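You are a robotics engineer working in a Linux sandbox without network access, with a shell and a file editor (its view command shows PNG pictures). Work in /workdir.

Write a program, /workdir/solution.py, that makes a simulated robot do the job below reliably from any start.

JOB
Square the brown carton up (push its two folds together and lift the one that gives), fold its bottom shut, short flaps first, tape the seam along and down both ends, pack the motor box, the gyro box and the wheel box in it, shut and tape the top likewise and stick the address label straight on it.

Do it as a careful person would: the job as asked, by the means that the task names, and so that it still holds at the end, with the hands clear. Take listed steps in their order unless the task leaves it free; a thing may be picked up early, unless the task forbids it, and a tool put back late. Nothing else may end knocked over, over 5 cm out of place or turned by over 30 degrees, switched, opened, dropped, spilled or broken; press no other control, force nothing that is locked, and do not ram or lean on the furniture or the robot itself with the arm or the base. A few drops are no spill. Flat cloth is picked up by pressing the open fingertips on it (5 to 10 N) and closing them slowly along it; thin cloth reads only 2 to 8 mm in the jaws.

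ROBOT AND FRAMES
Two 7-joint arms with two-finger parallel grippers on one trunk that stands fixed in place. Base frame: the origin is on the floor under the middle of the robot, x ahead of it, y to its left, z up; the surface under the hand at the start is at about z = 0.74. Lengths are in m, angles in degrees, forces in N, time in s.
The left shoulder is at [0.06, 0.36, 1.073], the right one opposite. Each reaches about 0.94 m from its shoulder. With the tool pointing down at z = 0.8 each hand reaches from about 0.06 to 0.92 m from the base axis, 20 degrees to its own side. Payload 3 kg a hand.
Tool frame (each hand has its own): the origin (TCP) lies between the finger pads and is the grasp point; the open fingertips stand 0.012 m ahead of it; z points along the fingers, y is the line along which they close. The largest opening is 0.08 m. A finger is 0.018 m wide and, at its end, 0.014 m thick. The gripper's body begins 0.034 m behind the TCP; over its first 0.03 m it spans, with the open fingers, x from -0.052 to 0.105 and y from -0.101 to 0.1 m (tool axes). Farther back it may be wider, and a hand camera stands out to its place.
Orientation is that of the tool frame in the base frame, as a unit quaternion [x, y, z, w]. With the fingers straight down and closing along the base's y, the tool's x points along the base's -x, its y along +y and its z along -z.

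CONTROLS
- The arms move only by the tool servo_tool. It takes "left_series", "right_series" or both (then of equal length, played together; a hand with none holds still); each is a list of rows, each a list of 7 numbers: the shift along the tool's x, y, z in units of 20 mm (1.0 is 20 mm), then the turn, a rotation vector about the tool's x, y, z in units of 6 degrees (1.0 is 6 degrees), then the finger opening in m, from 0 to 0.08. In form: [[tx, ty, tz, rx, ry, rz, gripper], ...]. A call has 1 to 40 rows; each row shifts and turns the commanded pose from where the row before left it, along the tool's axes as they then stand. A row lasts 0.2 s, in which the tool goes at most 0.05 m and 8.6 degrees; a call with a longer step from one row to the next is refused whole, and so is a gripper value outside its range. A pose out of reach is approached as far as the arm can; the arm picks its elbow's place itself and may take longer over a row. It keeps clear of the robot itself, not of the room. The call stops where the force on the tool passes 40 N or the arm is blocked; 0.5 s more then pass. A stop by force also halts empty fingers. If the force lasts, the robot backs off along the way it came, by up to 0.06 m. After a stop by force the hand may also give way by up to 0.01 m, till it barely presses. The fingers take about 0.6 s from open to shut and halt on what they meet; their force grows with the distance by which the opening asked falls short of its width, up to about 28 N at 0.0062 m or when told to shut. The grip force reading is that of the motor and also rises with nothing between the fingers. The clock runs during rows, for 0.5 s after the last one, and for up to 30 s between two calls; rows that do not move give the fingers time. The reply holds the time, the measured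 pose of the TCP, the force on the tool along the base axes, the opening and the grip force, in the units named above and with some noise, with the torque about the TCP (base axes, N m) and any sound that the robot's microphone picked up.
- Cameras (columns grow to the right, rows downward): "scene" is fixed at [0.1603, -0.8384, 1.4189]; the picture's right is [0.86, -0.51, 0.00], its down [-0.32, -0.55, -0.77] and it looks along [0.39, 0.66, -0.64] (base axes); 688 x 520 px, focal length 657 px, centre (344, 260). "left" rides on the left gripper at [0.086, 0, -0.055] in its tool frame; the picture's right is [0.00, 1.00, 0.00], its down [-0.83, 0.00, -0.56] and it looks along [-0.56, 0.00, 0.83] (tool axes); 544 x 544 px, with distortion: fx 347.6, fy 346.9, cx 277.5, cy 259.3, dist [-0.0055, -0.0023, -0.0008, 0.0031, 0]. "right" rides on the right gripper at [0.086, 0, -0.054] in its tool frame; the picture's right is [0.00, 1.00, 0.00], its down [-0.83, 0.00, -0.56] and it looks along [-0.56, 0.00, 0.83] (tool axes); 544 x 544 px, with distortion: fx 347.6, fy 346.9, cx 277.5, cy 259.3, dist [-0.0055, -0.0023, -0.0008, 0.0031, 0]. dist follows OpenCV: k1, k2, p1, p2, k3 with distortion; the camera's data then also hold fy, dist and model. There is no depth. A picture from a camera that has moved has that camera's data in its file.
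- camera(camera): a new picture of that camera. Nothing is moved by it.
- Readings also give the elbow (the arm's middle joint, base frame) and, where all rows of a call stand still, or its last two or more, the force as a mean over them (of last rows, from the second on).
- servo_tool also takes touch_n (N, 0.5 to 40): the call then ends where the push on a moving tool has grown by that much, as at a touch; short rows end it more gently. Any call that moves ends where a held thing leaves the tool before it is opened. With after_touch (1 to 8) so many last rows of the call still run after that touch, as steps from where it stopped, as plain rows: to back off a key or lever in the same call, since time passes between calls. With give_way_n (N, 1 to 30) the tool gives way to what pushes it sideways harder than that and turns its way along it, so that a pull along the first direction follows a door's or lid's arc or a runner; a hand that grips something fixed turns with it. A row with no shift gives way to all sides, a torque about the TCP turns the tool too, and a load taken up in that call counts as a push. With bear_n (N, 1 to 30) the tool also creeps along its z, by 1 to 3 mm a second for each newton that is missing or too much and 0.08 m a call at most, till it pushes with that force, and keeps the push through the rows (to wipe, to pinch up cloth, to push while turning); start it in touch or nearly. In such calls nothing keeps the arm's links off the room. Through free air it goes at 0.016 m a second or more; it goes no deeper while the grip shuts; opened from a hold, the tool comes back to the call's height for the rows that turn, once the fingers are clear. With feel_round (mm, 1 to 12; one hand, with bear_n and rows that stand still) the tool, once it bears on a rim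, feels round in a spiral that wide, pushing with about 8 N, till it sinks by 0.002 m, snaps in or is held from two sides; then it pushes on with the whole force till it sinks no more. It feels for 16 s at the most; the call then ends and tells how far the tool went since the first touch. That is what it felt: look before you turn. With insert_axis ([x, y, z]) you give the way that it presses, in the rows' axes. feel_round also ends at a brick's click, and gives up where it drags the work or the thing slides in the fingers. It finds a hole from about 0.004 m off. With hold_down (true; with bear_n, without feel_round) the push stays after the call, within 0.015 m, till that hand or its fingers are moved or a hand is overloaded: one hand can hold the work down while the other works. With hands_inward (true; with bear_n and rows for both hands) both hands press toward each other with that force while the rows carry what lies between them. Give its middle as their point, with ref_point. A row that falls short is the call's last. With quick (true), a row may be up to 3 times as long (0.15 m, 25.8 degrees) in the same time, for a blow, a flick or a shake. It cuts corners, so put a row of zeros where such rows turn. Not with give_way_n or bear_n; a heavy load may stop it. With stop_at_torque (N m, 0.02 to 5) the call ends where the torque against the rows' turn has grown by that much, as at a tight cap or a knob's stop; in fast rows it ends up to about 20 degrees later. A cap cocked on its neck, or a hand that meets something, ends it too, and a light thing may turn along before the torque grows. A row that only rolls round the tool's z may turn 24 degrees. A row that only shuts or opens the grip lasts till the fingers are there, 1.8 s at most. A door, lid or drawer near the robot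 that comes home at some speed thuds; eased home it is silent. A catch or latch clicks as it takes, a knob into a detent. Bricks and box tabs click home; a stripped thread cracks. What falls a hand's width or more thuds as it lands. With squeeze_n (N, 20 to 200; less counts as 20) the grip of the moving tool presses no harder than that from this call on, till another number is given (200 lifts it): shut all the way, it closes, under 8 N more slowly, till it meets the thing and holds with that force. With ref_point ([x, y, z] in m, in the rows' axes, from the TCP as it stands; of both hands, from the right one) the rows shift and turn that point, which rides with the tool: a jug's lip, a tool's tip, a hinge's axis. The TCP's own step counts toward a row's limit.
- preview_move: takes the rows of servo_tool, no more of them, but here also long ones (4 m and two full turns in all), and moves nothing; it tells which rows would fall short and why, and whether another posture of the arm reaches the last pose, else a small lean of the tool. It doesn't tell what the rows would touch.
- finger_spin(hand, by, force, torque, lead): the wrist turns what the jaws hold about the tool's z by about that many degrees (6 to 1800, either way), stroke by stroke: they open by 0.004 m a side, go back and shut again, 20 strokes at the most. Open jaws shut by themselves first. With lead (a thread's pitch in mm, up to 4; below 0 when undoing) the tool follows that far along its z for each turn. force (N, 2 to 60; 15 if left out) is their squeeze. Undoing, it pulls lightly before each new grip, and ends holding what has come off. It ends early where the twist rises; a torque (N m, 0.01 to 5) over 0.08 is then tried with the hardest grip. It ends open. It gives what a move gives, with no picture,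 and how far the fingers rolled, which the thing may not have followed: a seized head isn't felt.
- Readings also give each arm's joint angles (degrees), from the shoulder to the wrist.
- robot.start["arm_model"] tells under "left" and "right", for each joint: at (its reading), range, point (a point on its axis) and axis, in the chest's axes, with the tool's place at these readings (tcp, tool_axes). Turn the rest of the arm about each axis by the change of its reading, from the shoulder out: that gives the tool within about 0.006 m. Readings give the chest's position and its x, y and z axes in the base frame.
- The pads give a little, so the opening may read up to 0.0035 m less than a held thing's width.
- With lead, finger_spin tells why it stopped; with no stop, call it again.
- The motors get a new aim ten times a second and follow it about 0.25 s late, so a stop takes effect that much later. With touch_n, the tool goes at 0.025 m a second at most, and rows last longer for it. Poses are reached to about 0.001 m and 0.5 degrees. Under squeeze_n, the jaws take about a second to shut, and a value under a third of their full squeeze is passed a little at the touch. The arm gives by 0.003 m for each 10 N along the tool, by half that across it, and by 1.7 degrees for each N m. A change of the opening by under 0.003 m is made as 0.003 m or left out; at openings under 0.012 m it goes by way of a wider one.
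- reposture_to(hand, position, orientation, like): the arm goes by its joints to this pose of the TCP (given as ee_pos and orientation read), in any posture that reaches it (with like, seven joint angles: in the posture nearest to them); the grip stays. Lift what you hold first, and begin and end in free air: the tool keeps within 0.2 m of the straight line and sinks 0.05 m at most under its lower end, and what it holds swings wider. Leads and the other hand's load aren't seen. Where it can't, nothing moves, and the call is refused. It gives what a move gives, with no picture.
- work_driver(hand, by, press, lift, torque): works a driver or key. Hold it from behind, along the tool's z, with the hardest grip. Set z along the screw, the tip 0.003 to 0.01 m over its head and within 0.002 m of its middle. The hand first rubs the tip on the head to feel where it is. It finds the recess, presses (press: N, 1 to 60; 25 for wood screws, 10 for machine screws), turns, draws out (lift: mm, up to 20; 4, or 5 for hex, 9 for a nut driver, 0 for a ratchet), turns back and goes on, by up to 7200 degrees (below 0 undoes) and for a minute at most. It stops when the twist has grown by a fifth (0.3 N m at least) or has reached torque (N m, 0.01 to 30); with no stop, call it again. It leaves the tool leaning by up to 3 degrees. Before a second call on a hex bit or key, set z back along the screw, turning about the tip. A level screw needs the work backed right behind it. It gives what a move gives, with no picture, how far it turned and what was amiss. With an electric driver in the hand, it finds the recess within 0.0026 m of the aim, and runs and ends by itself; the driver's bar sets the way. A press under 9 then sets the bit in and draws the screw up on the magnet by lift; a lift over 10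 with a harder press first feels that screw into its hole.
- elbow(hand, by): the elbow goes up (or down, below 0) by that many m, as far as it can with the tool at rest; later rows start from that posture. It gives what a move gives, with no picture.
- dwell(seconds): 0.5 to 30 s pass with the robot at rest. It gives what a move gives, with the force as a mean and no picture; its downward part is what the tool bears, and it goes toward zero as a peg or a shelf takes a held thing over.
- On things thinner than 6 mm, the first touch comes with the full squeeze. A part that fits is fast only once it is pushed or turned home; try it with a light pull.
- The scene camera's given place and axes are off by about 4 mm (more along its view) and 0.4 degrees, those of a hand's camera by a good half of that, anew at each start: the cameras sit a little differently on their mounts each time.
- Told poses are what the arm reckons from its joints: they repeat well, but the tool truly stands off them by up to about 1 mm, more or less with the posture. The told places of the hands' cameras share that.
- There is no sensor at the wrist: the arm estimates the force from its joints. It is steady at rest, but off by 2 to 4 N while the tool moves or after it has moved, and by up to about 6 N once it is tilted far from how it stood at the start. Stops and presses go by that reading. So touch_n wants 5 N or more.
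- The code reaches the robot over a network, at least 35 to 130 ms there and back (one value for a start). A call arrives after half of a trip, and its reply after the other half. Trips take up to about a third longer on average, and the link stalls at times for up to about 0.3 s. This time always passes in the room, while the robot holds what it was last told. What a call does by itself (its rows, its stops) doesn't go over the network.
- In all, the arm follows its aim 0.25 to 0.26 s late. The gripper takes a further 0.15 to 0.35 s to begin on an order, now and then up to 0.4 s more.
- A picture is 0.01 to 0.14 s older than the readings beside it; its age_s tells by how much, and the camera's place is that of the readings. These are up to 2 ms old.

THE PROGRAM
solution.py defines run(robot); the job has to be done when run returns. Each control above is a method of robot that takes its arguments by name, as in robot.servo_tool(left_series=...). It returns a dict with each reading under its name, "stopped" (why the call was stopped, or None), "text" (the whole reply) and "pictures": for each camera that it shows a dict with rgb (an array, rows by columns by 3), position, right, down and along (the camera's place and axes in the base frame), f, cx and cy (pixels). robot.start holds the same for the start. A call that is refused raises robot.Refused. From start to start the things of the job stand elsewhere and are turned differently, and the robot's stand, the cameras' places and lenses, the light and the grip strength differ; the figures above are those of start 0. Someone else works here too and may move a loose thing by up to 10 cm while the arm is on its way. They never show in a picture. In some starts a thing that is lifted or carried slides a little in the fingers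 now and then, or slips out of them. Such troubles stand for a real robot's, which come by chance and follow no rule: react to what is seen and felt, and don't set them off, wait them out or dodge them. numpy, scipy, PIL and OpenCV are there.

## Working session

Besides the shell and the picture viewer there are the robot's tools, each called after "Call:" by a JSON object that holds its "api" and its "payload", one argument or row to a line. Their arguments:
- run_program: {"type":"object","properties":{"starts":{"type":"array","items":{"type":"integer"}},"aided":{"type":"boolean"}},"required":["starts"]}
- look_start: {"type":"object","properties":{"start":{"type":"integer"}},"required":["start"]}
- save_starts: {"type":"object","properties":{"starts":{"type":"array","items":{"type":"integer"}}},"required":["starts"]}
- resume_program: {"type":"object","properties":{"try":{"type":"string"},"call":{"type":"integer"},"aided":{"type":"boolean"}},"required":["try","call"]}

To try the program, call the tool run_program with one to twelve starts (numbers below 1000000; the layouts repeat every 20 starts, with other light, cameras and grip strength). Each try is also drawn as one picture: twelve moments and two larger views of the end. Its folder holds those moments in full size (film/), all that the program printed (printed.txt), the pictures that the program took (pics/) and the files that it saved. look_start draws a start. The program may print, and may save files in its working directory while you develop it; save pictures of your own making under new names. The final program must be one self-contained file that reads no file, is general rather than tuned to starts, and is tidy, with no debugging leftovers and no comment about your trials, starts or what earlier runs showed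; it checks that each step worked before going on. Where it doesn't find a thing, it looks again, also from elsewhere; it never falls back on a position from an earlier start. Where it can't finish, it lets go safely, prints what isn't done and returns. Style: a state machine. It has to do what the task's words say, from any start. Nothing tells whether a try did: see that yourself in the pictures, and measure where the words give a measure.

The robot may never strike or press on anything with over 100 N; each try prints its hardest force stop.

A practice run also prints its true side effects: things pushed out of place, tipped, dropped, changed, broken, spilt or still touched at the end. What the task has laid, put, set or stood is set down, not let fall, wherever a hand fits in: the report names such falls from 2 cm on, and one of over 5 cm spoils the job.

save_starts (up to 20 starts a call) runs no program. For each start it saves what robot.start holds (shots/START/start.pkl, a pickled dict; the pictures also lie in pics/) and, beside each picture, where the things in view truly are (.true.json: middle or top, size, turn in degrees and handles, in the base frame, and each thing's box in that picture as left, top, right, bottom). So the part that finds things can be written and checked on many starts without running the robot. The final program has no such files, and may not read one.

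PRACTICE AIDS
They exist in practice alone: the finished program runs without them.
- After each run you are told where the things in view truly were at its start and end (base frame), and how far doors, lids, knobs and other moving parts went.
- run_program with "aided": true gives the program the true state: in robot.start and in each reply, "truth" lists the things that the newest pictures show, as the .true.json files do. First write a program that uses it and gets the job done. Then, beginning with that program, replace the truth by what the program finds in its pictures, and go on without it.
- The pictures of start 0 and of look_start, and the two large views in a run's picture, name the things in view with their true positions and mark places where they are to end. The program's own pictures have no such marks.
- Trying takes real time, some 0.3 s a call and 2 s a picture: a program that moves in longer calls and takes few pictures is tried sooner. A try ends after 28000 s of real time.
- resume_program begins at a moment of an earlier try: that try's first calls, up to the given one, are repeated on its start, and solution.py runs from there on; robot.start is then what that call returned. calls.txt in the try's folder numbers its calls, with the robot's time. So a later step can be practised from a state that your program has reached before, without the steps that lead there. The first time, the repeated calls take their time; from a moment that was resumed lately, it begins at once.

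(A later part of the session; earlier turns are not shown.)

```bash
cd /workdir; cat src/e_room.py
```

```text
# ---------------------------------------------------------------- where there is room

def frame_points(low, high, step):
    """Points along the edges of a box."""
    lines = [np.linspace(a, b, math.ceil((b - a) / step) + 1) for a, b in zip(low, high)]
    points = np.stack(np.meshgrid(*lines), -1).reshape(-1, 3)
    return points[(np.isclose(points, low) | np.isclose(points, high)).sum(1) >= 2]


def hand_points(opening):
    return np.vstack([frame_points(low, high, max(0.016, 0.45 * np.subtract(high, low).min())) for low, high in hand_parts(opening)])


def swept(frame, beats, opening):
    """The outlines of the hands at all those beats."""
    return np.vstack([(frame @ pose)(hand_points(opening)) for beat in beats for pose in beat.values()])


def underside(*clouds):
    """The lowest of those points in each small square of the table."""
    points = np.vstack(clouds)
    points = points[np.argsort(points[:, 2])]
    return points[np.unique(np.round(points[:, :2] / 0.008), axis=0, return_index=True)[1]]


def footprint(half_x, half_y):
    """Points on the table, closely along a rectangle's rim and more sparsely within."""
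    inner = np.meshgrid(span(-half_x, half_x, 0.025), span(-half_y, half_y, 0.025), [TABLE])
    return np.vstack([frame_points((-half_x, -half_y, TABLE), (half_x, half_y, TABLE), 0.01),
                      np.stack(inner, -1).reshape(-1, 3)])


def grid(xs, ys):
    """Shifts on the table, a centimetre apart, within those two ranges."""
    return np.stack(np.meshgrid(*(np.arange(low, high + 0.005, 0.01) for low, high in (xs, ys)), [0]), -1).reshape(-1, 3)


def level(pose):
    return place(*pose.p[:2], 0, pose.yaw)


def between(stops):
    """Poses close together on the way through those stops."""
    return [a.blend(b, share) for a, b in zip(stops, stops[1:])
            for share in span(0, 1, 1 / max(np.linalg.norm(b.p - a.p) / 0.012, a.angle_to(b) / 4, 1))]


class Block(NamedTuple):
    """An upright prism on the table: a rectangle about the pose, widened by a radius."""
    pose: Pose
    half: tuple
    top: float
    radius: float = 0.0

    def clearance(self, points, shifts=ORIGIN[None]):
        """How near those points come, for each of the shifts."""
        points = points[points[:, 2] < TABLE + self.top + ENOUGH]
        offsets = (points[:, :2] - self.pose.p[:2]) @ self.pose.R[:2, :2]
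        x, y = (np.abs(offsets[:, i] + shifts[:, :2] @ self.pose.R[:2, i:i + 1]) - self.half[i] for i in (0, 1))
        aside = np.hypot(np.maximum(x, 0), np.maximum(y, 0)) + np.minimum(np.maximum(x, y), 0) - self.radius
        above = points[:, 2] - TABLE - self.top
        distance = np.hypot(np.maximum(aside, 0), np.maximum(above, 0)) + np.minimum(np.maximum(aside, above), 0)
        return distance.min(1, initial=ENOUGH)


class Plan(NamedTuple):
    way: list
    points: np.ndarray  # all that moves there, in the base frame
    score: float


ENOUGH, SCANT = 0.02, 0.006  # clearances: more than the one is no better, less than the other is a risk
SHIFT_COST = 0.009  # the clearance that it is worth to leave a box where it lies


def worth(clearance):
    return clearance + 3 * np.minimum(clearance - SCANT, 0)


class Room:
    """What stands on the table, as last seen, and the choice of places for the work."""

    def __init__(self, front, left, leaflet, gun, feeder, boxes):
        self.front, self.left, self.leaflet = front, left, leaflet
        self.gun, self.feeder, self.boxes = gun, feeder, boxes
        self.right = gun.p[1] - 0.07

    def box_blocks(self, but=None):
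        return [Block(box, BOXES[name][:2] / 2, BOXES[name][2]) for name, box in self.boxes.items() if name != but]

    def clearance(self, points, shifts=ORIGIN[None], also=()):
        """How near those points come to anything but the boxes, for each of the shifts."""
        gun = self.gun
        blocks = [Block(self.feeder, (0.059, 0.06), 0.075), Block(self.feeder @ place(-0.06, 0, 0), (0.023, 0.03), 0.076),
                  Block(gun @ place(*ROLL), (0, 0), 0.058, ROLL_RADIUS), Block(gun @ place(-0.035, 0, 0), (0.066, 0.012), 0.043),
                  Block(gun @ place(0.11, -0.02, 0), (0.097, 0.026), 0.058),
                  Block(place(0.6, self.right - 0.5, 0), (0.5, 0.5), 0.06), *also]
        facing = self.leaflet.R @ vec(-cos(LEAFLET_LEAN), 0, sin(LEAFLET_LEAN))
        ahead = ((points - self.leaflet.p) @ facing).min() + shifts @ facing
        return np.min([ahead] + [block.clearance(points, shifts) for block in blocks], 0)

    def on_table(self, points, shifts):
        """How far those points stay from the table's edges, for each of the shifts."""
        return np.minimum(points[:, 0].min() + shifts[:, 0] - self.front, self.left - points[:, 1].max() - shifts[:, 1])

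    def judge(self, points, shifts, least, tidying):
        """The worth of the clearance; while tidying, a box in the way counts as the cost of shifting it."""
        least, cost = np.minimum(least, self.clearance(points, shifts)), 0
        for block in self.box_blocks():
            clear = block.clearance(points, shifts)
            shifted = tidying & (clear < SCANT)
            least, cost = np.where(shifted, least, np.minimum(least, clear)), cost + SHIFT_COST * shifted
        return worth(least) - cost

    def places(self, body, feet, shifts, yaws, dislike, tidying, count=1):
        """The best places for a body that stands on those feet."""
        found = []
        for yaw in yaws:
            turn = twist(Z, yaw)
            score = self.judge(turn(body), shifts, self.on_table(turn(feet), shifts), tidying) - dislike(shifts, yaw)
            found += [(score[i], turn.shifted(shifts[i])) for i in np.argsort(-score)[:max(1, count // 4)]]
        found.sort(key=lambda entry: -entry[0])
        return [Plan([pose], pose(body), score) for score, pose in found[:count]]

    def place_to_square(self, flat, tidying=False):
        """The way of the flat carton to where both hands can get at its folds."""
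        flat, sheet = level(flat), footprint(FLAT_LENGTH, FLAT_WIDTH)
        body = underside(sheet, swept(place(0, 0, TABLE), [at_both_folds()], 0.04))
        feet = np.vstack([footprint(FLAT_LENGTH - 0.01, 0.05), footprint(FLAT_LENGTH + 0.025, 0.03)])

        def dislike(shifts, yaw):
            x, y = shifts.T[:2]
            cramped = np.maximum(0.44 + 0.002 * max(-95 - yaw, 0) - x, 0) + np.maximum(x - 0.6, 0) + np.maximum(np.abs(y + 0.21) - 0.11, 0)
            effort = np.linalg.norm(shifts - flat.p, axis=1) + 0.002 * abs(wrap(yaw - flat.yaw))
            return 0.04 * effort + 0.3 * cramped + 4e-5 * max(abs(yaw - TIP_YAW) - 7, 0)

        here, = self.places(body, feet, flat.p[None], [flat.yaw], dislike, tidying)
        plans = [Plan([], here.points, here.score + 0.002)] if -124 < flat.yaw < -36 else []
        lies_free = self.judge(flat(sheet), ORIGIN[None], SCANT, False)[0]
        for plan in self.places(body, feet, grid((0.42, 0.6), (-0.32, -0.1)), range(-122, -36, 5), dislike, tidying, 40):
            goal = plan.way[0]
            for way in ([goal], [Pose(goal.p, flat.R), goal], [Pose(flat.p, goal.R), goal]):
                trail = np.vstack([pose(sheet) for pose in between([flat, *way])])
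                squeeze = self.judge(trail, ORIGIN[None], SCANT, False)[0] - lies_free
                plans.append(Plan(way, underside(plan.points, trail), plan.score + min(squeeze, 0) / 2 - 1e-4 * len(way)))
        return max(plans, key=lambda plan: plan.score)

    def place_to_tip(self, tube, tidying=False):
        """Where the tube is taken from the sides: as it lies, if that will do."""
        tube, sheet = level(tube), footprint(0.1, FLAT_WIDTH)
        body = underside(sheet, swept(place(0, 0, ON_SIDE), [tube_clamp(0), tube_clamp(0.018)], CLAMP_OPENING))
        dislike = lambda shifts, yaw: awkward_tip(shifts, yaw) + 0.02 * np.linalg.norm(shifts - tube.p, axis=1)
        best, = self.places(body, sheet * vec(1, 0.5, 1), grid((0.45, 0.58), (-0.3, -0.06)), (-98, TIP_YAW, -86), dislike, tidying)
        here, = self.places(body, sheet * vec(1, 0.5, 1), tube.p[None], [tube.yaw], dislike, tidying)
        return here if here.score > best.score - 0.008 else best

    def place_to_stand(self, tidying=False):
        """Where the tube is stood on its top flaps and can be turned round."""
        body = underside(footprint(0.11, 0.08), circle(0.125) + TABLE * Z,
                         swept(place(0, 0, ON_FLAPS) @ twist(X, -90), [tube_clamp(0), tube_clamp(0.018)], CLAMP_OPENING))
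        dislike = lambda shifts, yaw: awkward_tip(shifts, yaw) + 0.02 * np.linalg.norm(shifts - WORK_MIDDLE, axis=1)
        return self.places(body, circle(0.115), grid((0.45, 0.58), (-0.31, -0.06)), (-98, TIP_YAW, -86), dislike, tidying)[0]

    def bench(self, end, tidying=False):
        """Where the carton stands while that end is shut and taped."""
        carton = place(0, 0, ON_FLAPS if end == "bottom" else ON_BOTTOM)
        gun = np.vstack([ROLL + circle(ROLL_RADIUS) + side * 0.029 * Z for side in (-1, 1)] + [ROLLER + circle(0.012)])
        clouds = [footprint(0.1, 0.072), (carton @ gun_at(LENGTH + 0.025, LID - TAIL, FAR_LEAN))(gun)]
        if end == "bottom":
            clouds += [circle(0.125) + TABLE * Z,
                       swept(carton @ twist(Y, 180), [side_clamp(-45, 0), side_clamp(-45, 0.02)], 0.06)]
        else:
            clouds += [swept(carton, [side_clamp(30, 0), side_clamp(30, 0.02), on_long_flaps(-75), in_long_flaps(-85)], 0.06)]
        hand_work = [Block(self.gun, (0.04, 0.102), 0.0)]
        if end == "top":
            hand_work.append(Block(self.feeder @ place(-0.155, -0.015, 0), (0.095, 0.045), 0.0))

        def dislike(shifts, yaw):
            x, y = (shifts - WORK_MIDDLE).T[:2]
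            handy = 16 - 115 * x + 55 * y - 180 * y ** 2
            in_the_way = sum(ENOUGH - block.clearance(twist(Z, yaw)(clouds[0]), shifts) for block in hand_work)
            return 0.0012 * np.maximum(np.abs(yaw - handy) - 2, 0) + 0.03 * np.hypot(x, y) + 0.3 * np.maximum(-0.045 - x, 0) + in_the_way

        return self.places(underside(*clouds), footprint(0.11, 0.08), grid((0.45, 0.58), (-0.31, -0.05)), range(-6, 28, 3), dislike, tidying)[0]

    def grasps(self, name, box, carton, shifts=ORIGIN[None]):
        """Both ways round to take that box, each with the hand's clearance for each of the shifts."""
        size, found = BOXES[name], []
        for frame in (box, box @ twist(Z, 180)):
            hand = place(*frame.p[:2], TABLE + size[2] / 2, frame.yaw) @ box_grip(size)
            clear = self.clearance(underside(hand(hand_points(size[1] + GRASP_SLACK))), shifts,
                                   self.box_blocks(name) + [open_carton(carton)])
            found.append((hand, clear - strain(LEFT, hand.shifted(shifts.mean(0)))))
        return found

    def grasp(self, name, carton):
        hand, clear = max(self.grasps(name, self.boxes[name], carton), key=lambda grasp: grasp[1][0])
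        return hand, clear[0]

    def box_in_the_way(self, flat):
        """A box that would hinder the work or cannot be taken where it lies, and how to shift it."""
        square = self.place_to_square(flat, True)
        later = [self.place_to_tip([flat, *square.way][-1] @ TUBE_ON_FLAT, True), self.place_to_stand(True),
                 self.bench("bottom", True), self.bench("top", True)]
        needed, carton = np.vstack([plan.points for plan in later]), later[-1].way[0]
        sheet = level(flat)(footprint(FLAT_LENGTH, FLAT_WIDTH))
        for name, block in zip(self.boxes, self.box_blocks()):
            if (min(block.clearance(needed)[0], self.grasp(name, carton)[1] + 0.002) < SCANT
                    or block.clearance(square.points)[0] < min(SCANT, block.clearance(sheet)[0] - 0.002)):
                return name, *self.shift_of(name, carton, underside(needed, square.points), Block(flat, (FLAT_LENGTH, FLAT_WIDTH), 0.011))
        return None

    def shift_of(self, name, carton, keep_clear, obstacle):
        """The way to slide a box to where it is out of the way and can be taken, with the touch and opening for it."""
        size, box = BOXES[name], level(self.boxes[name])
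        body, blocks = footprint(*size[:2] / 2), self.box_blocks(name) + [obstacle]
        shifts = grid((box.p[0] - 0.16, box.p[0] + 0.16), (box.p[1] - 0.08, box.p[1] + 0.16))
        goals = []
        for by in range(-90, 91, 15):
            turn = twist(Z, box.yaw + by)
            least = np.min([self.clearance(turn(body), shifts, blocks), self.on_table(turn(body), shifts),
                            Block(turn, size[:2] / 2, size[2]).clearance(keep_clear, -shifts),
                            np.maximum(*(clear for _, clear in self.grasps(name, turn, carton, shifts)))], 0)
            score = worth(least) - 0.06 * np.linalg.norm(shifts - box.p, axis=1) - 5e-5 * abs(by)
            goals += [(score[i], turn.shifted(shifts[i])) for i in np.argsort(-score)[:6]]
        options = []
        lies_free = min(self.clearance(box(body), also=blocks)[0], SCANT)
        for score, goal in goals:
            way = [box, *between([box, goal])]
            trail = self.clearance(np.vstack([pose(body) for pose in way]), also=blocks)[0] - lies_free
            for spin in range(0, 360, 90):
                opening = size[1 - spin // 90 % 2] - 0.032
                touch = Pose(vec(0, 0, TABLE + size[2] + 0.012), turned(Z, spin) @ DOWN)
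                hand = np.vstack([(pose @ touch)(hand_points(opening)) for pose in way[::3] + way[-1:]])
                clear = self.clearance(hand, also=blocks)[0] - max(strain(LEFT, pose @ touch) for pose in (box, goal))
                options.append((score + 3 * min(trail, 0) + worth(min(clear, 0.01)) + 0.02 * opening, [box, goal], touch, opening))
        return max(options, key=lambda option: option[0])[1:]


WORK_MIDDLE = vec(0.52, -0.17, 0)
TIP_YAW = -92
TUBE_ON_FLAT = place(-0.03, 0, ON_SIDE - TABLE)


def awkward_tip(shifts, yaw):
    """How much the wrists are cramped when they tip the tube there."""
    x, y = shifts.T[:2]
    outside = np.maximum(0.47 - x, 0) + np.maximum(x - 0.58, 0) + np.maximum(np.abs(y + 0.17) - 0.12, 0)
    return 0.4 * outside + 0.0015 * np.maximum(np.abs(yaw - TIP_YAW - 35 * (y + 0.19)) - 6, 0)


def strain(hand, pose):
    """A cost, as a loss of clearance, for a wrist far from the middle of its range."""
    angle = abs(wrist_angle(hand, pose)[0] - WRIST_MIDDLE)
    return 1e-5 * angle + 0.002 * max(angle - 135, 0)


def open_carton(carton):
    return Block(carton, (0.102, 0.128), 0.16)
```

```bash
cd /workdir; cat src/f_job.py
```

```text
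# ---------------------------------------------------------------- the job

class Roller:
    """Leads the tape gun's roller over the carton and learns from its touch where it truly is."""

    def __init__(self, arms, carton, station):
        self.arms, self.carton, self.station = arms, carton, station
        self.shift = 0.0  # of the carton along its seam
        self.slid = 0.0  # how much farther the gun sticks out of the hand than it should
        self.rest = ORIGIN  # what give reads in free air

    def go(self, *stations):
        """Through those stations of (x, z, lean); after a stop it goes on from where it is, once."""
        way = [self.carton @ pose.shifted(self.shift * X) @ GUN_GRIP.shifted(-self.slid * X)
               for pose in gun_way(self.station, *stations)]
        self.station = stations[-1]
        try:
            self.arms.move({RIGHT: way + way[-1:]})
        except Lost:
            raise
        except Trouble:
            reached = min(range(len(way)), key=lambda i: np.linalg.norm(way[i].p - self.arms.aim[RIGHT].p))
            self.arms.move({RIGHT: way[reached:] + way[-1:]}, step=0.004)

    def give(self):
        """How far the roller stays behind its aim, in the carton's axes."""
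        roller = GUN_GRIP.inverse()(ROLLER)
        return (self.arms.pose(RIGHT)(roller) - self.arms.aim[RIGHT](roller)) @ self.carton.R - self.rest

    def bear(self, normal, give):
        """Presses the roller on the face with that normal till the arm gives by that much, and rolls on meanwhile."""
        for _ in range(6):
            excess = self.give() @ normal - give
            if abs(excess) < 0.0012:
                return
            excess = np.clip(excess, -0.0055, 0.012)
            self.shift += normal[0] * excess / 0.9
            self.slid += normal[2] * excess / cos(self.station[2])
            self.go(self.station + 0.0015 * vec(-normal[2], normal[0], 0))
        raise Trouble("the roller did not find the carton")

    def begin(self, x, z, lean):
        """Sets the roller on the far end and rolls it up a little, ever harder till the tape is heard to unwind."""
        for give in (0.0072, 0.009, 0.011):
            self.go((x + 0.02, z - 0.006, lean))
            self.rest = self.rest + self.give()
            self.arms.heard = ""
            self.go((x, z, lean))
            self.bear(X, give)
            self.go((x, z + 0.022, lean))
            if "rip" in self.arms.heard:
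                return
            self.go((x + 0.02, z + 0.022, lean))
        raise Trouble("the tape did not stick")

    def climb(self, goal):
        """Leads the roller over the far edge to that x: upward while it is held back, else onward."""
        for _ in range(14):
            if self.give()[0] > 0.003:
                self.slid += 0.003
                self.go(self.station)
            elif self.station[0] > goal:
                self.go(self.station - 0.004 * X)
            else:
                return
        raise Trouble("the roller did not get over the edge")

    def cut(self):
        """Tips the gun forward till its blade is heard to part the tape."""
        x, z, lean = self.station
        self.arms.heard = ""
        for by in range(8, 29, 4):
            self.go((x, z - 0.0004 * (by + 2), lean + by))
            if "snap" in self.arms.heard:
                return
        raise Trouble("the tape was not cut")

    def leave(self):
        """Takes the gun off the carton, up and to the right."""
        x, z, lean = self.station
        clear = x + math.copysign(0.028, x) * (z < LID)
        self.go((clear, z, lean), (clear, LID + 0.05, 0.6 * lean), (np.clip(x, -LENGTH, LENGTH), LID + 0.08, 0))
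        self.arms.shift([RIGHT], vec(-x, -0.15, 0))


STEPS = ("square the carton up", "fold the bottom shut", "tape the bottom", *(f"pack the {name}" for name in BOXES),
         "fold the top shut", "tape the top", "stick the label on")
PACKING = {"motor box": (-1, -0.002), "gyro box": (-1, 0.021), "wheel box": (1, -0.002)}  # the end and the hand's height
MOST_TROUBLES = 4  # in one state at one stage of the job


class Job:
    """The state machine. A state looks, checks the step before it, does its own and returns the next state.

    After trouble the job goes on with self.fallback, which is the same state unless that has named another.
    """

    def __init__(self, robot):
        self.robot = robot
        self.arms = Arms(robot)
        self.mount_errors = dict.fromkeys(HANDS, ORIGIN)
        self.whites = dict.fromkeys(HANDS)
        self.room = self.flat = self.tube = self.carton = self.flaps = self.bench = self.fallback = None
        self.end = "bottom"
        self.done = set()
        self.visits, self.troubles = Counter(), Counter()
        self.visit = 0

    def run(self):
        state = self.survey
        while state:
            state = self.step(state)
        self.let_go()
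        undone = [step for step in STEPS if step not in self.done]
        print("Not done: " + ", ".join(undone) + "." if undone else "The job is done.")

    def step(self, state):
        stage = state.__name__, self.end, sum(step.startswith("pack") for step in self.done)
        self.visits[stage] += 1
        self.visit, self.fallback = self.visits[stage], state
        try:
            return state()
        except Trouble as trouble:
            print(f"{state.__name__}: {trouble}")
            self.troubles[stage] += 1
            return self.fallback if self.troubles[stage] < MOST_TROUBLES else None

    def let_go(self):
        """Sets down what a hand still holds and takes the hands away."""
        arms = self.arms
        with suppress(Trouble):
            for hand in filter(arms.holds, HANDS):
                arms.shift([hand], (TABLE + 0.012 - arms.aim[hand].p[2]) * Z, touch_n=6)
                arms.grip(hand, min(arms.gap(hand) + 0.02, 0.08))
        with suppress(Trouble):
            arms.park()

    # -- looking

    def picture(self, hand):
        picture = self.robot.camera(camera=hand)["pictures"][hand]
        view = View(picture, self.arms.pose(hand), self.arms.gap(hand), self.whites[hand])
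        self.whites[hand] = view.white
        return view.correct(self.mount_errors[hand])

    def look(self, viewpoints):
        self.arms.travel({hand: within_reach(hand, pose) for hand, pose in viewpoints.items()}, opening=0.08)
        return [self.picture(hand) for hand in viewpoints]

    def seek(self, viewpoints, finder):
        """What the finder sees from the first of a few viewpoints that shows it."""
        for attempt in range(2):
            with suppress(Unseen):
                return finder(self.look(viewpoints(attempt)))
        return finder(self.look(viewpoints(2)))

    def see(self, hand, shape, last_seen):
        return self.seek(lambda attempt: {hand: above(last_seen(shape.mark), attempt)},
                         lambda views: find_near(views, shape, last_seen))

    def see_flat(self):
        self.flat = self.seek(lambda attempt: {RIGHT: above(self.flat.p + 0.03 * X, attempt)}, find_flat)
        return self.flat

    def see_tube(self):
        guess = self.tube
        self.tube, shear = self.seek(lambda attempt: around(guess, attempt), lambda views: find_tube(views, guess))
        expect(abs(shear) < 12, "the carton is not square")
        return self.tube

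    def see_carton(self):
        for _ in range(2):
            guess = self.carton
            self.carton, self.flaps = self.seek(lambda attempt: around(guess, attempt),
                                                lambda views: find_carton(views, guess, self.flaps))
            if apart(guess, self.carton) < 0.04:
                break
        return self.carton

    def check(self, condition, trouble, fallback):
        if not condition:
            self.fallback = fallback
            raise Trouble(trouble)

    # -- moving

    def work(self, frame, beats, **options):
        return self.arms.move(at(frame, beats), **options)

    def reach(self, frame, beat, **options):
        self.arms.travel({hand: frame @ pose for hand, pose in beat.items()}, **options)

    def carry(self, frames, beat, **options):
        """Moves a frame through those poses while the hands keep their places in it."""
        self.arms.move({hand: [frame @ pose for frame in frames] for hand, pose in beat.items()}, **options)

    def check_clamp(self):
        expect(self.arms.squeeze() > 0.002, "the carton is not between the hands", Lost)

    def slide(self, hand, way, touch):
        """From just above, presses the fingertips on a thing and draws it along; touch is the hand's pose in its frame."""
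        self.carry([way[0].shifted(0.003 * Z)], {hand: touch}, step=0.012)
        self.carry([way[0].shifted(-0.005 * Z)], {hand: touch}, step=0.003)
        self.carry([frame.shifted(-0.005 * Z) for frame in between(way)], {hand: touch})
        self.arms.shift([hand], 0.04 * Z, step=0.015)

    def shift_box(self, name, way, touch, opening):
        self.arms.travel({LEFT: (way[0] @ touch).shifted(0.05 * Z)}, opening=opening)
        find_again([self.picture(LEFT)], box_shape(name), self.room.boxes[name])
        self.slide(LEFT, way, touch)
        self.room.boxes[name] = self.see(LEFT, box_shape(name), way[-1])

    # -- states: making ready

    def survey(self):
        aside = (0, 0.05, -0.05)[(self.visit - 1) % 3]
        views = []
        for x, elevation in ((0.45, 84), (0.66, 78)):
            views += self.look({hand: viewpoint(vec(x, y + aside, TABLE), 180, elevation, 0.5)
                                for hand, y in ((LEFT, 0.06), (RIGHT, -0.34))})
        for hand, own in zip(HANDS, (views[0::2], views[1::2])):
            error = find_mount_error(own)
            self.mount_errors[hand] = self.mount_errors[hand] + error
            for view in own:
                view.correct(error)
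        front, left = find_table(views)
        self.flat = find_flat(views)
        self.room = Room(front, left, find_leaflet(views, front), find(views, GUN, WORK_X, (-0.7, -0.2)),
                         find(views, FEEDER, WORK_X, (-0.25, 0.35)),
                         {name: find(views, box_shape(name), WORK_X, (-0.3, 0.35)) for name in BOXES})
        self.arms.park()
        return self.make_room

    def make_room(self):
        self.fallback = self.survey
        shift = self.visit <= 6 and self.room.box_in_the_way(self.flat)
        if not shift:
            self.arms.park([LEFT])
            return self.place_flat
        self.shift_box(*shift)
        return self.make_room

    def place_flat(self):
        self.fallback = self.survey
        flat = self.see_flat()
        way = [level(flat), *self.room.place_to_square(flat).way]
        if apart(flat, way[-1]) < 0.004 and flat.angle_to(way[-1]) < 2 or self.visit > 6:
            return self.square_up
        touch = Pose(vec(0, 0, TABLE + 0.023), turned(Z, -way[0].blend(way[-1], 0.5).yaw) @ DOWN)
        self.arms.travel({RIGHT: (way[0] @ touch).shifted(0.05 * Z)}, opening=0.08)
        self.picture(RIGHT)
        last = way[-1].p - way[-2].p
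        beyond = place(*(way[-1].p + last * 0.003 / max(np.linalg.norm(last), 0.003)),
                       way[-1].yaw + np.clip(wrap(way[-1].yaw - way[0].yaw), -3, 3))
        self.slide(RIGHT, way + [beyond], touch)
        self.flat = way[-1].shifted(TABLE * Z)
        return self.place_flat

    # -- states: squaring the carton and standing it up

    def square_up(self):
        arms, flat = self.arms, self.flat
        self.fallback = self.survey
        self.reach(flat.shifted(0.05 * Z), at_both_folds(), opening=0.04)
        self.picture(LEFT); self.picture(RIGHT)
        self.work(flat.shifted(0.008 * Z), [at_both_folds()], step=0.02)
        self.work(flat, [at_both_folds()], step=0.003)
        self.work(flat, [{LEFT: backstop(-0.007)}], step=0.0015, touch_n=6)
        floor = (flat.inverse() @ arms.aim[LEFT]).p[2] - backstop().p[2] + 0.0003
        self.work(flat, [{LEFT: backstop(floor), RIGHT: at_fold(0.138, 0.0082)}], step=0.004)
        self.tube, self.fallback = flat @ TUBE_ON_FLAT, self.place_tube
        for stretch in ((2, 48, 2), (48, 58, 1), (58, 68, 1), (68, 98, 2)):
            beats = [{LEFT: backstop(floor + rise), RIGHT: at_fold(x, z)} for x, z, rise in map(opening_arc, span(*stretch))]
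            try:
                self.work(flat, beats)
            except Trouble:
                self.work(flat, beats, step=0.002)
        away = (-0.02 * X, -0.03 * X + 0.08 * Z, -0.08 * X + 0.22 * Z)
        self.work(flat, [{LEFT: beats[-1][LEFT].shifted(by)} for by in away])
        self.work(flat, [{RIGHT: at_fold(*opening_arc(angle)[:2])} for angle in span(98, 130, 2)])
        arms.dwell(10)
        self.work(flat, [{RIGHT: at_fold(*opening_arc(angle)[:2])} for angle in span(130, 90, 5)])
        arms.shift([RIGHT], flat.R @ vec(0.02, 0, 0.05), step=0.01)
        return self.place_tube

    def place_tube(self):
        self.fallback = self.turn_to_bench if self.carton else self.survey
        tube = self.see_tube()
        self.done.add("square the carton up")
        self.fallback = self.place_tube
        goal = self.room.place_to_tip(tube).way[0].shifted(ON_SIDE * Z)
        if apart(tube, goal) < 0.004 and tube.angle_to(goal) < 2 or self.visit > 2:
            return self.stand_up
        self.arms.park()
        self.reach(tube, tube_hold(0.025, 0.06), opening=HOLD_OPENING)
        with self.arms.undone_on_trouble():
            self.work(tube, [tube_hold(0.015)], step=0.02)
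            self.work(tube, [tube_hold(-0.004)], step=0.004)
            self.check_clamp()
            self.carry(between([tube, tube.shifted(0.09 * Z), goal.shifted(0.09 * Z)]), tube_hold(-0.004))
            self.check_clamp()
            self.work(goal, [tube_hold(-0.004, 0.012)], step=0.012)
            self.work(goal, [tube_hold(-0.004)], step=0.004)
        self.tube = goal
        self.work(goal, [tube_hold(0.015)], step=0.006)
        self.work(goal, [tube_hold(0.025, 0.06)])
        return self.place_tube

    def stand_up(self):
        tube, goal = self.tube, self.room.place_to_stand().way[0].shifted(ON_FLAPS * Z)
        lifted, stood = tube.shifted(0.12 * Z), goal @ twist(X, -90)
        self.carton, self.flaps, self.fallback = goal @ twist(Z, 180), dict.fromkeys(FLAPS, 0), self.place_tube
        self.arms.park()
        self.reach(tube.shifted(0.1 * Z), tube_clamp(0.03), opening=CLAMP_OPENING)
        with self.arms.undone_on_trouble():
            self.work(tube, [tube_clamp(0.018)], step=0.025)
            self.work(tube, [tube_clamp(-0.004)], step=0.004)
            self.work(lifted, [tube_clamp(-0.004)], step=0.012)
            self.check_clamp()
            self.carry([lifted.blend(goal.shifted(0.08 * Z), share) @ twist(X, -90 * share) for share in span(0, 1, 1 / 18)],
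                       tube_clamp(-0.004))
            self.check_clamp()
            self.work(stood.shifted(0.015 * Z), [tube_clamp(-0.004)], step=0.015)
            self.work(stood, [tube_clamp(-0.004)], step=0.005)
        self.fallback = self.turn_to_bench
        self.work(stood, [tube_clamp(0.018)], step=0.006)
        self.work(stood.shifted(0.15 * Z), [tube_clamp(0.05)])
        self.arms.park()
        return self.turn_to_bench

    def turn_to_bench(self):
        arms, carton = self.arms, self.see_carton()
        bench = self.bench = self.bench or self.room.bench("bottom").way[0].shifted(ON_FLAPS * Z)
        if apart(carton, bench) < 0.012 and carton.angle_to(bench) < 5 or self.visit > 4:
            return self.fold_short_flaps
        arms.travel({LEFT: PARK[LEFT], RIGHT: carton @ flap_pinch(0.06)}, opening=0.04)
        with arms.undone_on_trouble():
            self.work(carton, [{RIGHT: flap_pinch()}], step=0.02)
            arms.grip(RIGHT, 0)
            self.carry([carton, *between([carton, bench])], {RIGHT: flap_pinch(0.012)})
            self.work(bench, [{RIGHT: flap_pinch()}], step=0.004)
        self.carton = bench
        arms.grip(RIGHT, 0.025)
        self.work(bench, [{RIGHT: flap_pinch(0.07)}])
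        return self.turn_to_bench

    # -- states: shutting an end

    def folded(self, *flaps):
        return all(self.flaps[flap] > 25 for flap in flaps)

    def fold_short_flaps(self):
        arms = self.arms
        carton = self.see_carton() if self.end == "top" or self.visit > 1 else self.carton
        way = [(0.03, 0.042), (0.03, -0.007)]
        if self.end == "bottom":
            way += [(0.026, -0.022), (0.02, -0.03), (0.014, -0.034)]
        arms.park()
        arms.reposture(RIGHT, within_reach(RIGHT, carton @ on_short_flaps(-0.018, 0.19)[RIGHT]), ELBOW_OUT)
        self.reach(carton, on_short_flaps(-0.018, 0.1), opening=SHORT_OPENING)
        with arms.undone_on_trouble():
            self.work(carton, [on_short_flaps(-0.016, 0.042)], step=0.02)
            self.work(carton, [on_short_flaps(*stop) for stop in way], step=0.005)
        arms.dwell(6)
        self.work(carton, [on_short_flaps(*stop) for stop in way[::-1]], step=0.008)
        self.work(carton, [on_short_flaps(0.03, 0.055), on_short_flaps(-0.01, 0.1)])
        arms.travel({LEFT: PARK[LEFT]})
        self.flaps.update(far=60, near=60)
        return self.fold_long_flaps

    def fold_long_flaps(self):
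        arms, carton = self.arms, self.see_carton()
        self.check(self.folded("far", "near"), "a short flap stayed up", self.fold_short_flaps)
        first = min(self.flaps["left"], self.flaps["right"], 0) - 14
        arms.park()
        if self.end == "bottom":
            self.reach(carton, on_long_flaps(first, 0.07), opening=0.06)
            self.work(carton, [on_long_flaps(first)], step=0.02)
            self.work(carton, [on_long_flaps(angle) for angle in span(first, 55, 5)])
        else:
            self.reach(carton, {LEFT: on_both_short_flaps(0.09), RIGHT: on_long_flaps(first, 0.08)[RIGHT].shifted(-0.01 * Y)}, opening=0.08)
            self.work(carton, [{LEFT: on_both_short_flaps(-0.004), RIGHT: on_long_flaps(first)[RIGHT]}], step=0.008)
            self.work(carton, [{RIGHT: on_long_flaps(angle)[RIGHT]} for angle in span(first, 55, 5)])
            way = [on_both_short_flaps(0.09).shifted(0.02 * Y), on_long_flaps(first - 6, 0.08)[LEFT].shifted(0.01 * Y), on_long_flaps(first - 6)[LEFT]]
            self.work(carton, [{LEFT: pose} for pose in way], step=0.015)
            self.work(carton, [{LEFT: on_long_flaps(angle)[LEFT]} for angle in span(first - 6, 55, 5)])
        self.flaps.update(left=50, right=50)
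        self.work(carton, [on_long_flaps(angle) for angle in span(55, 92, 5)])
        arms.dwell(4)
        self.work(carton, [on_long_flaps(angle) for angle in span(92, 30, 10)] + [on_long_flaps(25, 0.08)])
        return self.hold_shut

    # -- states: taping an end

    def hold_shut(self):
        """Holds the long flaps down with the left hand, and looks where that has left the carton."""
        arms, carton = self.arms, self.see_carton()
        self.check(self.folded(*FLAPS), "a long flap stayed up", self.fold_long_flaps)
        arms.park()
        self.reach(carton, {LEFT: across_seam(0.08)}, opening=0.06)
        self.work(carton, [{LEFT: across_seam(-0.012)}], step=0.006)
        view, = self.look({RIGHT: viewpoint(carton.p, carton.yaw - 80, 50, 0.33)})
        for part in hand_parts(arms.gap(LEFT)):
            view.hide(arms.pose(LEFT)(corners(*part)))
        self.carton, flaps = find_carton([view], carton, dict.fromkeys(FLAPS, 90))
        expect(min(flaps.values()) > 70, "the flaps are not held shut")
        self.done.add(f"fold the {self.end} shut")
        return self.take_gun

    def take_gun(self):
        arms, room = self.arms, self.room
        room.gun = self.see(RIGHT, GUN, room.gun)
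        arms.travel({RIGHT: (room.gun @ GUN_GRIP).shifted(0.07 * Z)}, opening=0.06)
        room.gun = find_again([self.picture(RIGHT)], GUN, room.gun)
        with arms.undone_on_trouble():
            arms.move({RIGHT: [room.gun @ GUN_GRIP]}, step=0.01)
            arms.grip(RIGHT, 0)
            expect(0.017 < arms.gap(RIGHT) < 0.027, "the tape gun was missed")
            arms.shift([RIGHT], 0.05 * Z, step=0.02)
        return self.tape

    def tape(self):
        arms, carton = self.arms, self.carton
        self.fallback = self.put_gun_back
        self.picture(RIGHT)
        start = (LENGTH + BOARD + 0.03, LID + 0.06, 10)
        arms.travel({RIGHT: (carton @ gun_at(0.08, LID + 0.07, 0) @ GUN_GRIP).shifted(-0.18 * carton.R[:, 1])}, height=1.1)
        arms.move({RIGHT: [carton @ gun_at(*start) @ GUN_GRIP]}, step=0.03)
        self.picture(RIGHT)
        roller = Roller(arms, carton, start)
        try:
            self.roll_tape_on(roller)
        finally:
            roller.leave()
        return self.put_gun_back

    def roll_tape_on(self, roller):
        """Up the far end, along the seam and down the near end, while the left hand holds the carton."""
        carton, end, top = self.carton, LENGTH + BOARD, LID
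        roller.begin(end + 0.005, top - TAIL, FAR_LEAN)
        roller.go((end + 0.005, top - 0.003, FAR_LEAN), (end + 0.005, top + 0.013, FAR_LEAN))
        roller.climb(end - 0.009)
        roller.go((end - 0.013, top + 0.0065, FAR_LEAN))
        roller.bear(Z, 0.0042)
        roller.go((end - 0.075, top + 0.0065, FAR_LEAN))
        self.work(carton, [{LEFT: across_seam(0.05)}], step=0.015)
        way = [across_seam(0.05).shifted(0.1 * Y), beside_seam(0.04).shifted(0.04 * Y), beside_seam(0.01)]
        self.work(carton, [{LEFT: pose} for pose in way], opening=0.08)
        self.work(carton, [{LEFT: beside_seam(-0.009)}], step=0.005)
        roller.go((-0.03, top + 0.007, -10), (-end + 0.025, top + 0.0055, -38), (-end + 0.012, top + 0.0055, -46))
        roller.bear(Z, 0.0046)
        roller.go((-end + 0.002, top + 0.0055, -50), (-end - 0.007, top + 0.009, -55), (-end - 0.013, top + 0.002, -55),
                  (-end - 0.011, top - 0.006, -55), (-end - 0.006, top - 0.012, -55))
        roller.bear(-X, 0.0056)
        roller.go((-end - 0.006, top - TAIL + 0.004, -55))
        roller.cut()

    def put_gun_back(self):
        arms, hand = self.arms, self.room.gun @ GUN_GRIP
        if arms.holds(RIGHT):
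            arms.travel({RIGHT: hand.shifted(0.06 * Z)}, height=1.1)
            self.picture(RIGHT)
            arms.move({RIGHT: [hand]}, step=0.008)
            arms.grip(RIGHT, 0.05)
            arms.shift([RIGHT], 0.08 * Z)
        arms.park()
        self.flaps = dict.fromkeys(FLAPS, 90)
        return self.check_tape

    def check_tape(self):
        carton = self.see_carton()
        taped = any(is_taped(self.look(facing_ends(carton, attempt)), carton) for attempt in range(3))
        self.check(taped and min(self.flaps.values()) > 70, "the tape does not hold the seam from end to end", self.hold_shut)
        self.done.add(f"tape the {self.end}")
        return self.turn_over if self.end == "bottom" else self.take_label

    # -- states: packing

    def turn_over(self):
        arms = self.arms
        carton = self.see_carton() if self.visit > 1 else self.carton
        upright, goal = carton @ twist(Y, 180), self.room.bench("top").way[0].shifted(ON_BOTTOM * Z)
        lifted, high = carton.shifted(0.1 * Z), place(0.53, -0.17, 0.985, 10)
        arms.park()
        arms.reposture(LEFT, upright.shifted(0.17 * Z) @ side_clamp(-25, 0.05)[LEFT], WRIST_ACROSS)
        self.reach(upright.shifted(0.07 * Z), side_clamp(-30, 0.04), opening=0.06, height=0)
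        with arms.undone_on_trouble():
            self.work(upright, [side_clamp(-45, 0.02)], step=0.02)
            self.work(upright, [side_clamp(-45, -0.006)], step=0.004)
            self.carry([pose @ twist(Y, 180) for pose in (lifted, high)], side_clamp(-45, -0.006), step=0.015)
            self.check_clamp()
            self.work(high @ twist(Y, 180), [side_clamp(lean, -0.006) for lean in span(-45, -1, 5)])
            self.carry([high @ twist(Y, angle) for angle in span(-180, 0, 6)], side_clamp(-1, -0.006))
            self.work(high, [side_clamp(lean, -0.006) for lean in span(0, 30, 5)])
            self.check_clamp()
            self.carry([goal.shifted(rise * Z) for rise in (0.13, 0.02)], side_clamp(30, -0.006), step=0.015)
            self.work(goal, [side_clamp(30, -0.006)], step=0.004)
        self.carton, self.flaps, self.end, self.fallback = goal, dict.fromkeys(FLAPS, 0), "top", self.splay
        self.work(goal, [side_clamp(30, 0.02)], step=0.006)
        self.work(goal.shifted(0.16 * Z), [side_clamp(30, 0.06)])
        arms.park()
        return self.splay

    def splay(self):
        """Bends the long top flaps outward, so that a hand fits between them."""
        arms, carton = self.arms, self.see_carton()
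        arms.park()
        self.reach(carton, in_long_flaps(16, 0.05), opening=0.06)
        with arms.undone_on_trouble():
            self.work(carton, [in_long_flaps(16)], step=0.01)
            self.work(carton, [in_long_flaps(angle) for angle in span(16, -85, 6)])
        arms.dwell(5)
        self.flaps.update(left=-47, right=-47)
        self.work(carton, [in_long_flaps(angle) for angle in span(-85, -15, 10)] + [in_long_flaps(-15, 0.07)])
        return self.pack

    def pack(self):
        arms, room, carton = self.arms, self.room, self.see_carton()
        self.check(max(self.flaps["left"], self.flaps["right"]) < -25, "a long flap did not stay open", self.splay)
        name = next(iter(room.boxes))
        size, shape, (end, height) = BOXES[name], box_shape(name), PACKING[name]
        arms.park()
        room.boxes[name] = self.see(LEFT, shape, room.boxes[name])
        arms.travel({LEFT: room.grasp(name, carton)[0].shifted(0.06 * Z)}, opening=size[1] + GRASP_SLACK)
        room.boxes[name] = find_again([self.picture(LEFT)], shape, room.boxes[name])
        hand, _ = room.grasp(name, carton)
        held = hand.inverse() @ room.boxes[name]
        with arms.undone_on_trouble():
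            arms.move({LEFT: [hand.shifted(0.03 * Z), hand]}, step=0.012)
            arms.grip(LEFT, 0)
            expect(abs(arms.gap(LEFT) - size[1] + 0.002) < 0.005, f"the {name} was missed")
            arms.travel({LEFT: carton @ in_carton(end, 0.17)}, height=1.0)
            seen = find_in_hand(self.picture(LEFT), name, held)
            self.work(carton, [{LEFT: in_carton(end, 0.06)}], step=0.02)
            self.work(carton, [{LEFT: in_carton(end, height)}], step=0.005)
            print('   give', np.round(1e3*(arms.pose(LEFT).p-arms.aim[LEFT].p),1), arms.reading['left_ft_force'])
        arms.grip(LEFT, size[1] + 0.006)
        self.work(carton, [{LEFT: in_carton(end, 0.16)}], step=0.02)
        self.picture(LEFT)
        del room.boxes[name]
        self.done.add(f"pack the {name}")
        return self.pack if room.boxes else self.fold_short_flaps

    # -- states: the label

    def take_label(self):
        arms = self.arms
        arms.park()
        self.room.feeder = self.see(LEFT, FEEDER, self.room.feeder)
        label = self.room.feeder @ LABEL_ON_FEEDER
        arms.travel({LEFT: label @ on_label(-0.075, 0.05, 38)}, opening=0.06)
        self.picture(LEFT)
        self.work(label, [{LEFT: on_label(-0.065, 0.018, 38)}], step=0.015)
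        self.work(label, [{LEFT: on_label(-0.031, 0.018, 38)}], step=0.006)
        arms.grip(LEFT, 0)
        self.work(label, [{LEFT: on_label(-0.028, 0.045, 38)}, {LEFT: on_label(-0.02, 0.09, 38)}], step=0.006)
        self.picture(LEFT)
        return self.stick_label

    def stick_label(self):
        arms = self.arms
        spot = self.carton @ place(0, 0.032, LID)
        arms.travel({LEFT: spot @ on_label(-0.011, 0.09, 42)}, height=1.0)
        self.picture(LEFT)
        way = ((-0.011, 0.063, 42), (-0.021, 0.05, 45), (-0.028, 0.035, 49), (-0.0314, 0.021, 52))
        self.work(spot, [{LEFT: on_label(*stop)} for stop in way], step=0.004)
        arms.travel({RIGHT: spot @ label_press(0.06, 0.05, 35)}, opening=0.02, height=1.0)
        self.work(spot, [{RIGHT: label_press(0.03, 0.012, 35)}], step=0.01)
        self.work(spot, [{RIGHT: label_press(0.03, -0.004, 35)}], step=0.004)
        arms.grip(LEFT, 0.008)
        self.fallback = self.press_label
        self.work(spot, [{LEFT: on_label(-0.045, 0.024, 52)}, {LEFT: on_label(-0.07, 0.03, 52)}], step=0.004)
        self.work(spot, [{LEFT: on_label(-0.12, 0.09, 52)}], step=0.02)
        self.work(spot, [{RIGHT: label_press(0.03, 0.03, 35)}], step=0.01)
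        arms.park([LEFT])
        return self.press_label

    def press_label(self):
        spot = self.carton @ place(0, 0.032, LID)
        self.work(spot, [{RIGHT: label_press(0.033, 0.03)}])
        for x in (0.033, 0.011, -0.011, -0.033):
            self.work(spot, [{RIGHT: label_press(x, z)} for z in (0.012, -0.004, -0.004, 0.012)], step=0.006)
        self.arms.park()
        return self.check_label

    def check_label(self):
        self.see_carton()
        self.look({RIGHT: above(self.carton.p)})
        self.done.add("stick the label on")
        return None


def run(robot):
    Job(robot).run()
```

```bash
cd /workdir; cat dev/build.sh; cat dev/truth.py; cat dev/env.py; cat dev/show.py; wc dev/*.py
```

```text
#!/bin/bash
cd /workdir; echo "$@" > dev/stop
cat src/a_base.py src/b_arms.py src/c_moves.py src/d_eyes.py src/e_room.py src/f_job.py dev/harness.py dev/ctruth.py dev/truth.py dev/extra.py > solution.py; python3 -m py_compile solution.py

SPY=[None]; QUAL=[0]
_fit=fit
def fit(*a):
    r=_fit(*a); QUAL[0]=r[1]; return r
def _wrap(name,report):
    f=globals()[name]
    def g(*a,**k):
        try: r=f(*a,**k)
        except Trouble as e: print('   %d %s: %s q%.2f'%(SPY[0].n,name,e,QUAL[0])); raise
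        T={}
        for v in a[0]: T.update(getattr(v,'T',{}))
        print('   %d %s'%(SPY[0].n,report(r,T,*a)))
        return r
    globals()[name]=g
def _shape(P,T,views,shape,*a):
    n=shape.name; e=''
    try:
        if n=='carton': t=T['C']; Q=place(*t['centre'][:2],TABLE,t['yaw'])@place(0.069,0,0)
        elif n=='tape gun': t=T['red tape gun']; Q=place(*t['centre'][:2],GUN_HEIGHT,t['yaw'])@place(-0.0523,-0.0173,0)
        elif n=='label feeder': t=T['address label']; Q=place(*t['centre'][:2],0.815,t['yaw']+90)@place(0.038,0,0)
        else: t=T[n]; Q=place(*t['centre'],t['yaw'])
        e='err '+perr(P,Q,shape.period)
    except KeyError: pass
    q=agreement(views,[(c,w,[P(p) for p in ps]) for c,w,ps in shape.layers])
    return '%s at %.3f %.3f %.0f %s q%.2f'%(n,*P.p[:2],P.yaw,e,q[0]/max(q[1],1))
def _tube(r,T,*a):
    e=''
    try: Q,sh=true_tube(T); e='err %s (%.1f)'%(perr(r[0],Q),sh)
    except Exception: pass
    return 'tube at %.3f %.3f %.0f shear %.1f %s q%.2f'%(*r[0].p[:2],r[0].yaw,r[1],e,QUAL[0])
def _carton(r,T,*a):
    e=''; fs=lambda d:' '.join('%.0f'%x for x in d.values())
    try: Q,fl=true_carton(T,r[0]); e='(%s) err %s sh %s'%(fs(fl),perr(r[0],Q),T.get('C left wall',{}).get('now'))
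    except Exception: pass
    return 'carton at %.3f %.3f %.0f flaps %s %s q%.2f'%(*r[0].p[:2],r[0].yaw,fs(r[1]),e,QUAL[0])
_wrap('fit_shape',_shape); _wrap('find_tube',_tube); _wrap('find_carton',_carton); _wrap('is_taped',lambda r,*a:'taped %s'%r)
_picture=Job.picture
def picture(self,hand):
    v=_picture(self,hand); v.T=self.robot.last; g=v.T.get('red tape gun')
    if g and hand==RIGHT and self.arms.holds(RIGHT):
        a,b=1e3*v.hand.inverse()(g['centre'])-vec(-52,17,0),1e3*v.hand.inverse()(g['handles'][0])-vec(42,0,0)
        if max(np.abs(a).max(),np.abs(b).max())>2.5: print('   gun in hand',np.round(a),np.round(b))
    return v
Job.picture=picture
_go=Roller.go
def go(self,*st):
    _go(self,*st); A=self.arms
    if VERB: print('   roller',A.robot.n,np.round(vec(*self.station)*[1e3,1e3,1]),'give',np.round(1e3*self.give(),1),'off %.1f %.1f'%(1e3*self.shift,1e3*self.slid),np.round(vec(*A.reading['right_ft_force'])@self.carton.R),A.gap(RIGHT))
Roller.go=go
_leave=Roller.leave
def leave(self): print('   roller shift %.1f slid %.1f gap %.1f'%(1e3*self.shift,1e3*self.slid,1e3*self.arms.gap(RIGHT))); _leave(self)
Roller.leave=leave
_cc=Job.check_clamp
def cc(self):
    if self.arms.squeeze()<0.005: print('   squeeze %.1f'%(1e3*self.arms.squeeze()))
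    _cc(self)
Job.check_clamp=cc
VERB=False
def run(robot):
    job=Job(Spy(robot)); SPY[0]=job.robot; job.robot.job=job; state=resume(job); first=state is not None; state=state or job.survey
    stop=open('/workdir/dev/stop').read().split()
    try:
        while state:
            if not first: mark(job,state.__name__)
            if state.__name__ in stop and not first: break
            first=False; n=sum(job.troubles.values())
            state=job.step(state)
            if sum(job.troubles.values())>n:
                peek(job,'scene','left','right'); joints(job)
                if 'trouble' in stop: break
        else: job.let_go()
    except Exception as e: print('FAIL',traceback.format_exc()[-700:])
    print('end',job.robot.n,job.arms.reading['time_s'],'not done:',[s for s in STEPS if s not in job.done])
_fih=find_in_hand
def find_in_hand(view,name,held):
    r=_fih(view,name,held); e=''
    if name in view.T: e='true %s tilt %s'%(np.round(1e3*(view.hand.inverse()(view.T[name]['centre'])-held.p),1),view.T[name].get('tilt'))
    print('   in hand',name,np.round(1e3*(r.p-held.p),1),round(r.angle_to(held),1),'q%.2f'%QUAL[0],e); return r
import sys,glob,os; sys.path.insert(0,'/workdir/dev')
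exec(''.join(open('/workdir/src/'+f).read() for f in ('a_base.py','b_arms.py','c_moves.py','d_eyes.py','e_room.py')))
from data import load,sheet
from lay import truth
exec(open('/workdir/dev/scene.py').read())
np.set_printoptions(suppress=True,precision=3,linewidth=200)
def files(s,pat='survey'): return sorted(glob.glob('/workdir/runs/04[678]_start%d/data/*%s*.pkl'%(20+s,pat)))
def view(d):
    if isinstance(d,str): d=load(d)
    p=d['pic']; H=Pose(*d['hand']) if 'hand' in d else Pose(vec(*p['position']),np.column_stack([p[a] for a in('right','down','along')]))@CAMERA.inverse()
    v=View(p,H,d.get('gap',0.08),d.get('white')); v.rgb=p['rgb']; v.T=d['T']; v.cam=d['cam']; return v
def views(s,pat='survey'):
    E={h:find_mount_error([view(f) for f in files(s)+files(s,'near') if f.endswith(h+'.pkl')]) for h in HANDS}
    return [v.correct(E[v.cam]) for v in [view(f) for f in files(s,pat) if 'scene' not in f]]
exec(open('/workdir/dev/ctruth.py').read())
def overlay(v,parts):
    im=v.rgb.astype(np.uint8).copy()
    for p in parts: cv2.polylines(im,[cv2.convexHull(v.pixels(p).astype(np.int32))],True,(0,255,0),1)
    return im
def rviews(run,n):
    """views of the pictures with call numbers n"""
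    out=[]
    for k in n:
        f,=glob.glob('/workdir/runs/%s/data/%03d_*.pkl'%(run,k)); d=load(f); v=view(d)
        if d.get('err') is not None: v.correct(d['err'])
        v.carton=Pose(*d['carton']) if d.get('carton') else None; out.append(v)
    return out
import pickle
def unplain(o):
    if type(o) is tuple and len(o)==3 and isinstance(o[0],str):
        if o[0]=='__pose__': return Pose(o[1],o[2])
        if o[0]=='__obj__': x=object.__new__(globals()[o[1]]); x.__dict__.update(unplain(o[2])); return x
    if isinstance(o,dict): return {k:unplain(v) for k,v in o.items()}
    if type(o) in(list,tuple): return type(o)(unplain(v) for v in o)
    return o
def ck(run,n): return unplain(pickle.load(open(glob.glob('/workdir/runs/%s/ck_%03d_*.pkl'%(run,n))[0],'rb'))['job'])
import sys,glob; sys.path.insert(0,'/workdir/dev')
from data import load,sheet
run,cols,scale=sys.argv[1],int(sys.argv[2]),float(sys.argv[3]); fs=[]
for a in sys.argv[4:]:
    r=run
    if ':' in a: r,a=a.split(':')
    fs+=sorted(glob.glob('/workdir/runs/%s*/data/%s*.pkl'%(r,('%03d_'%int(a)) if a.isdigit() else '*'+a)))
sheet([load(f)['pic']['rgb'] for f in fs],cols,scale,names=[f.split('/')[-3][-2:]+' '+f.split('/')[-1][:-4] for f in fs])
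  120   387  6828 dev/base1.py
   15    77   927 dev/ctruth.py
   10    49   790 dev/data.py
   17    73  1050 dev/dry.py
   21    44  1307 dev/e1.py
   70   253  4517 dev/e10.py
   90   296  5204 dev/e11.py
  114   360  6420 dev/e12.py
  136   432  8010 dev/e13.py
  138   439  8071 dev/e14.py
  132   420  7647 dev/e15.py
   21    59  1220 dev/e16.py
   28    49  1255 dev/e2.py
   32    75  1546 dev/e3.py
   29    67  1539 dev/e4.py
   22    53  1156 dev/e5.py
   38    92  1936 dev/e6.py
   23    69  1246 dev/e7.py
   13    35   653 dev/e8.py
   17    55  1047 dev/e9.py
   36   160  2052 dev/env.py
    0     0     0 dev/extra.py
   76   386  4769 dev/harness.py
   56   169  3081 dev/kin.py
    9    42   476 dev/lay.py
  145   561  7206 dev/lib0.py
   14    39   680 dev/maps.py
   14    43   706 dev/mont.py
   12    49   703 dev/scene.py
    8    34   445 dev/show.py
   79   281  3931 dev/truth.py
   39   103  2052 dev/vis.py
   25    84  1504 dev/x1.py
   40   244  2555 dev/x2.py
   42   169  2742 dev/x3.py
   20    84  1341 dev/x4.py
   15    21   837 dev/x5.py
 1716  5853 97449 total
```

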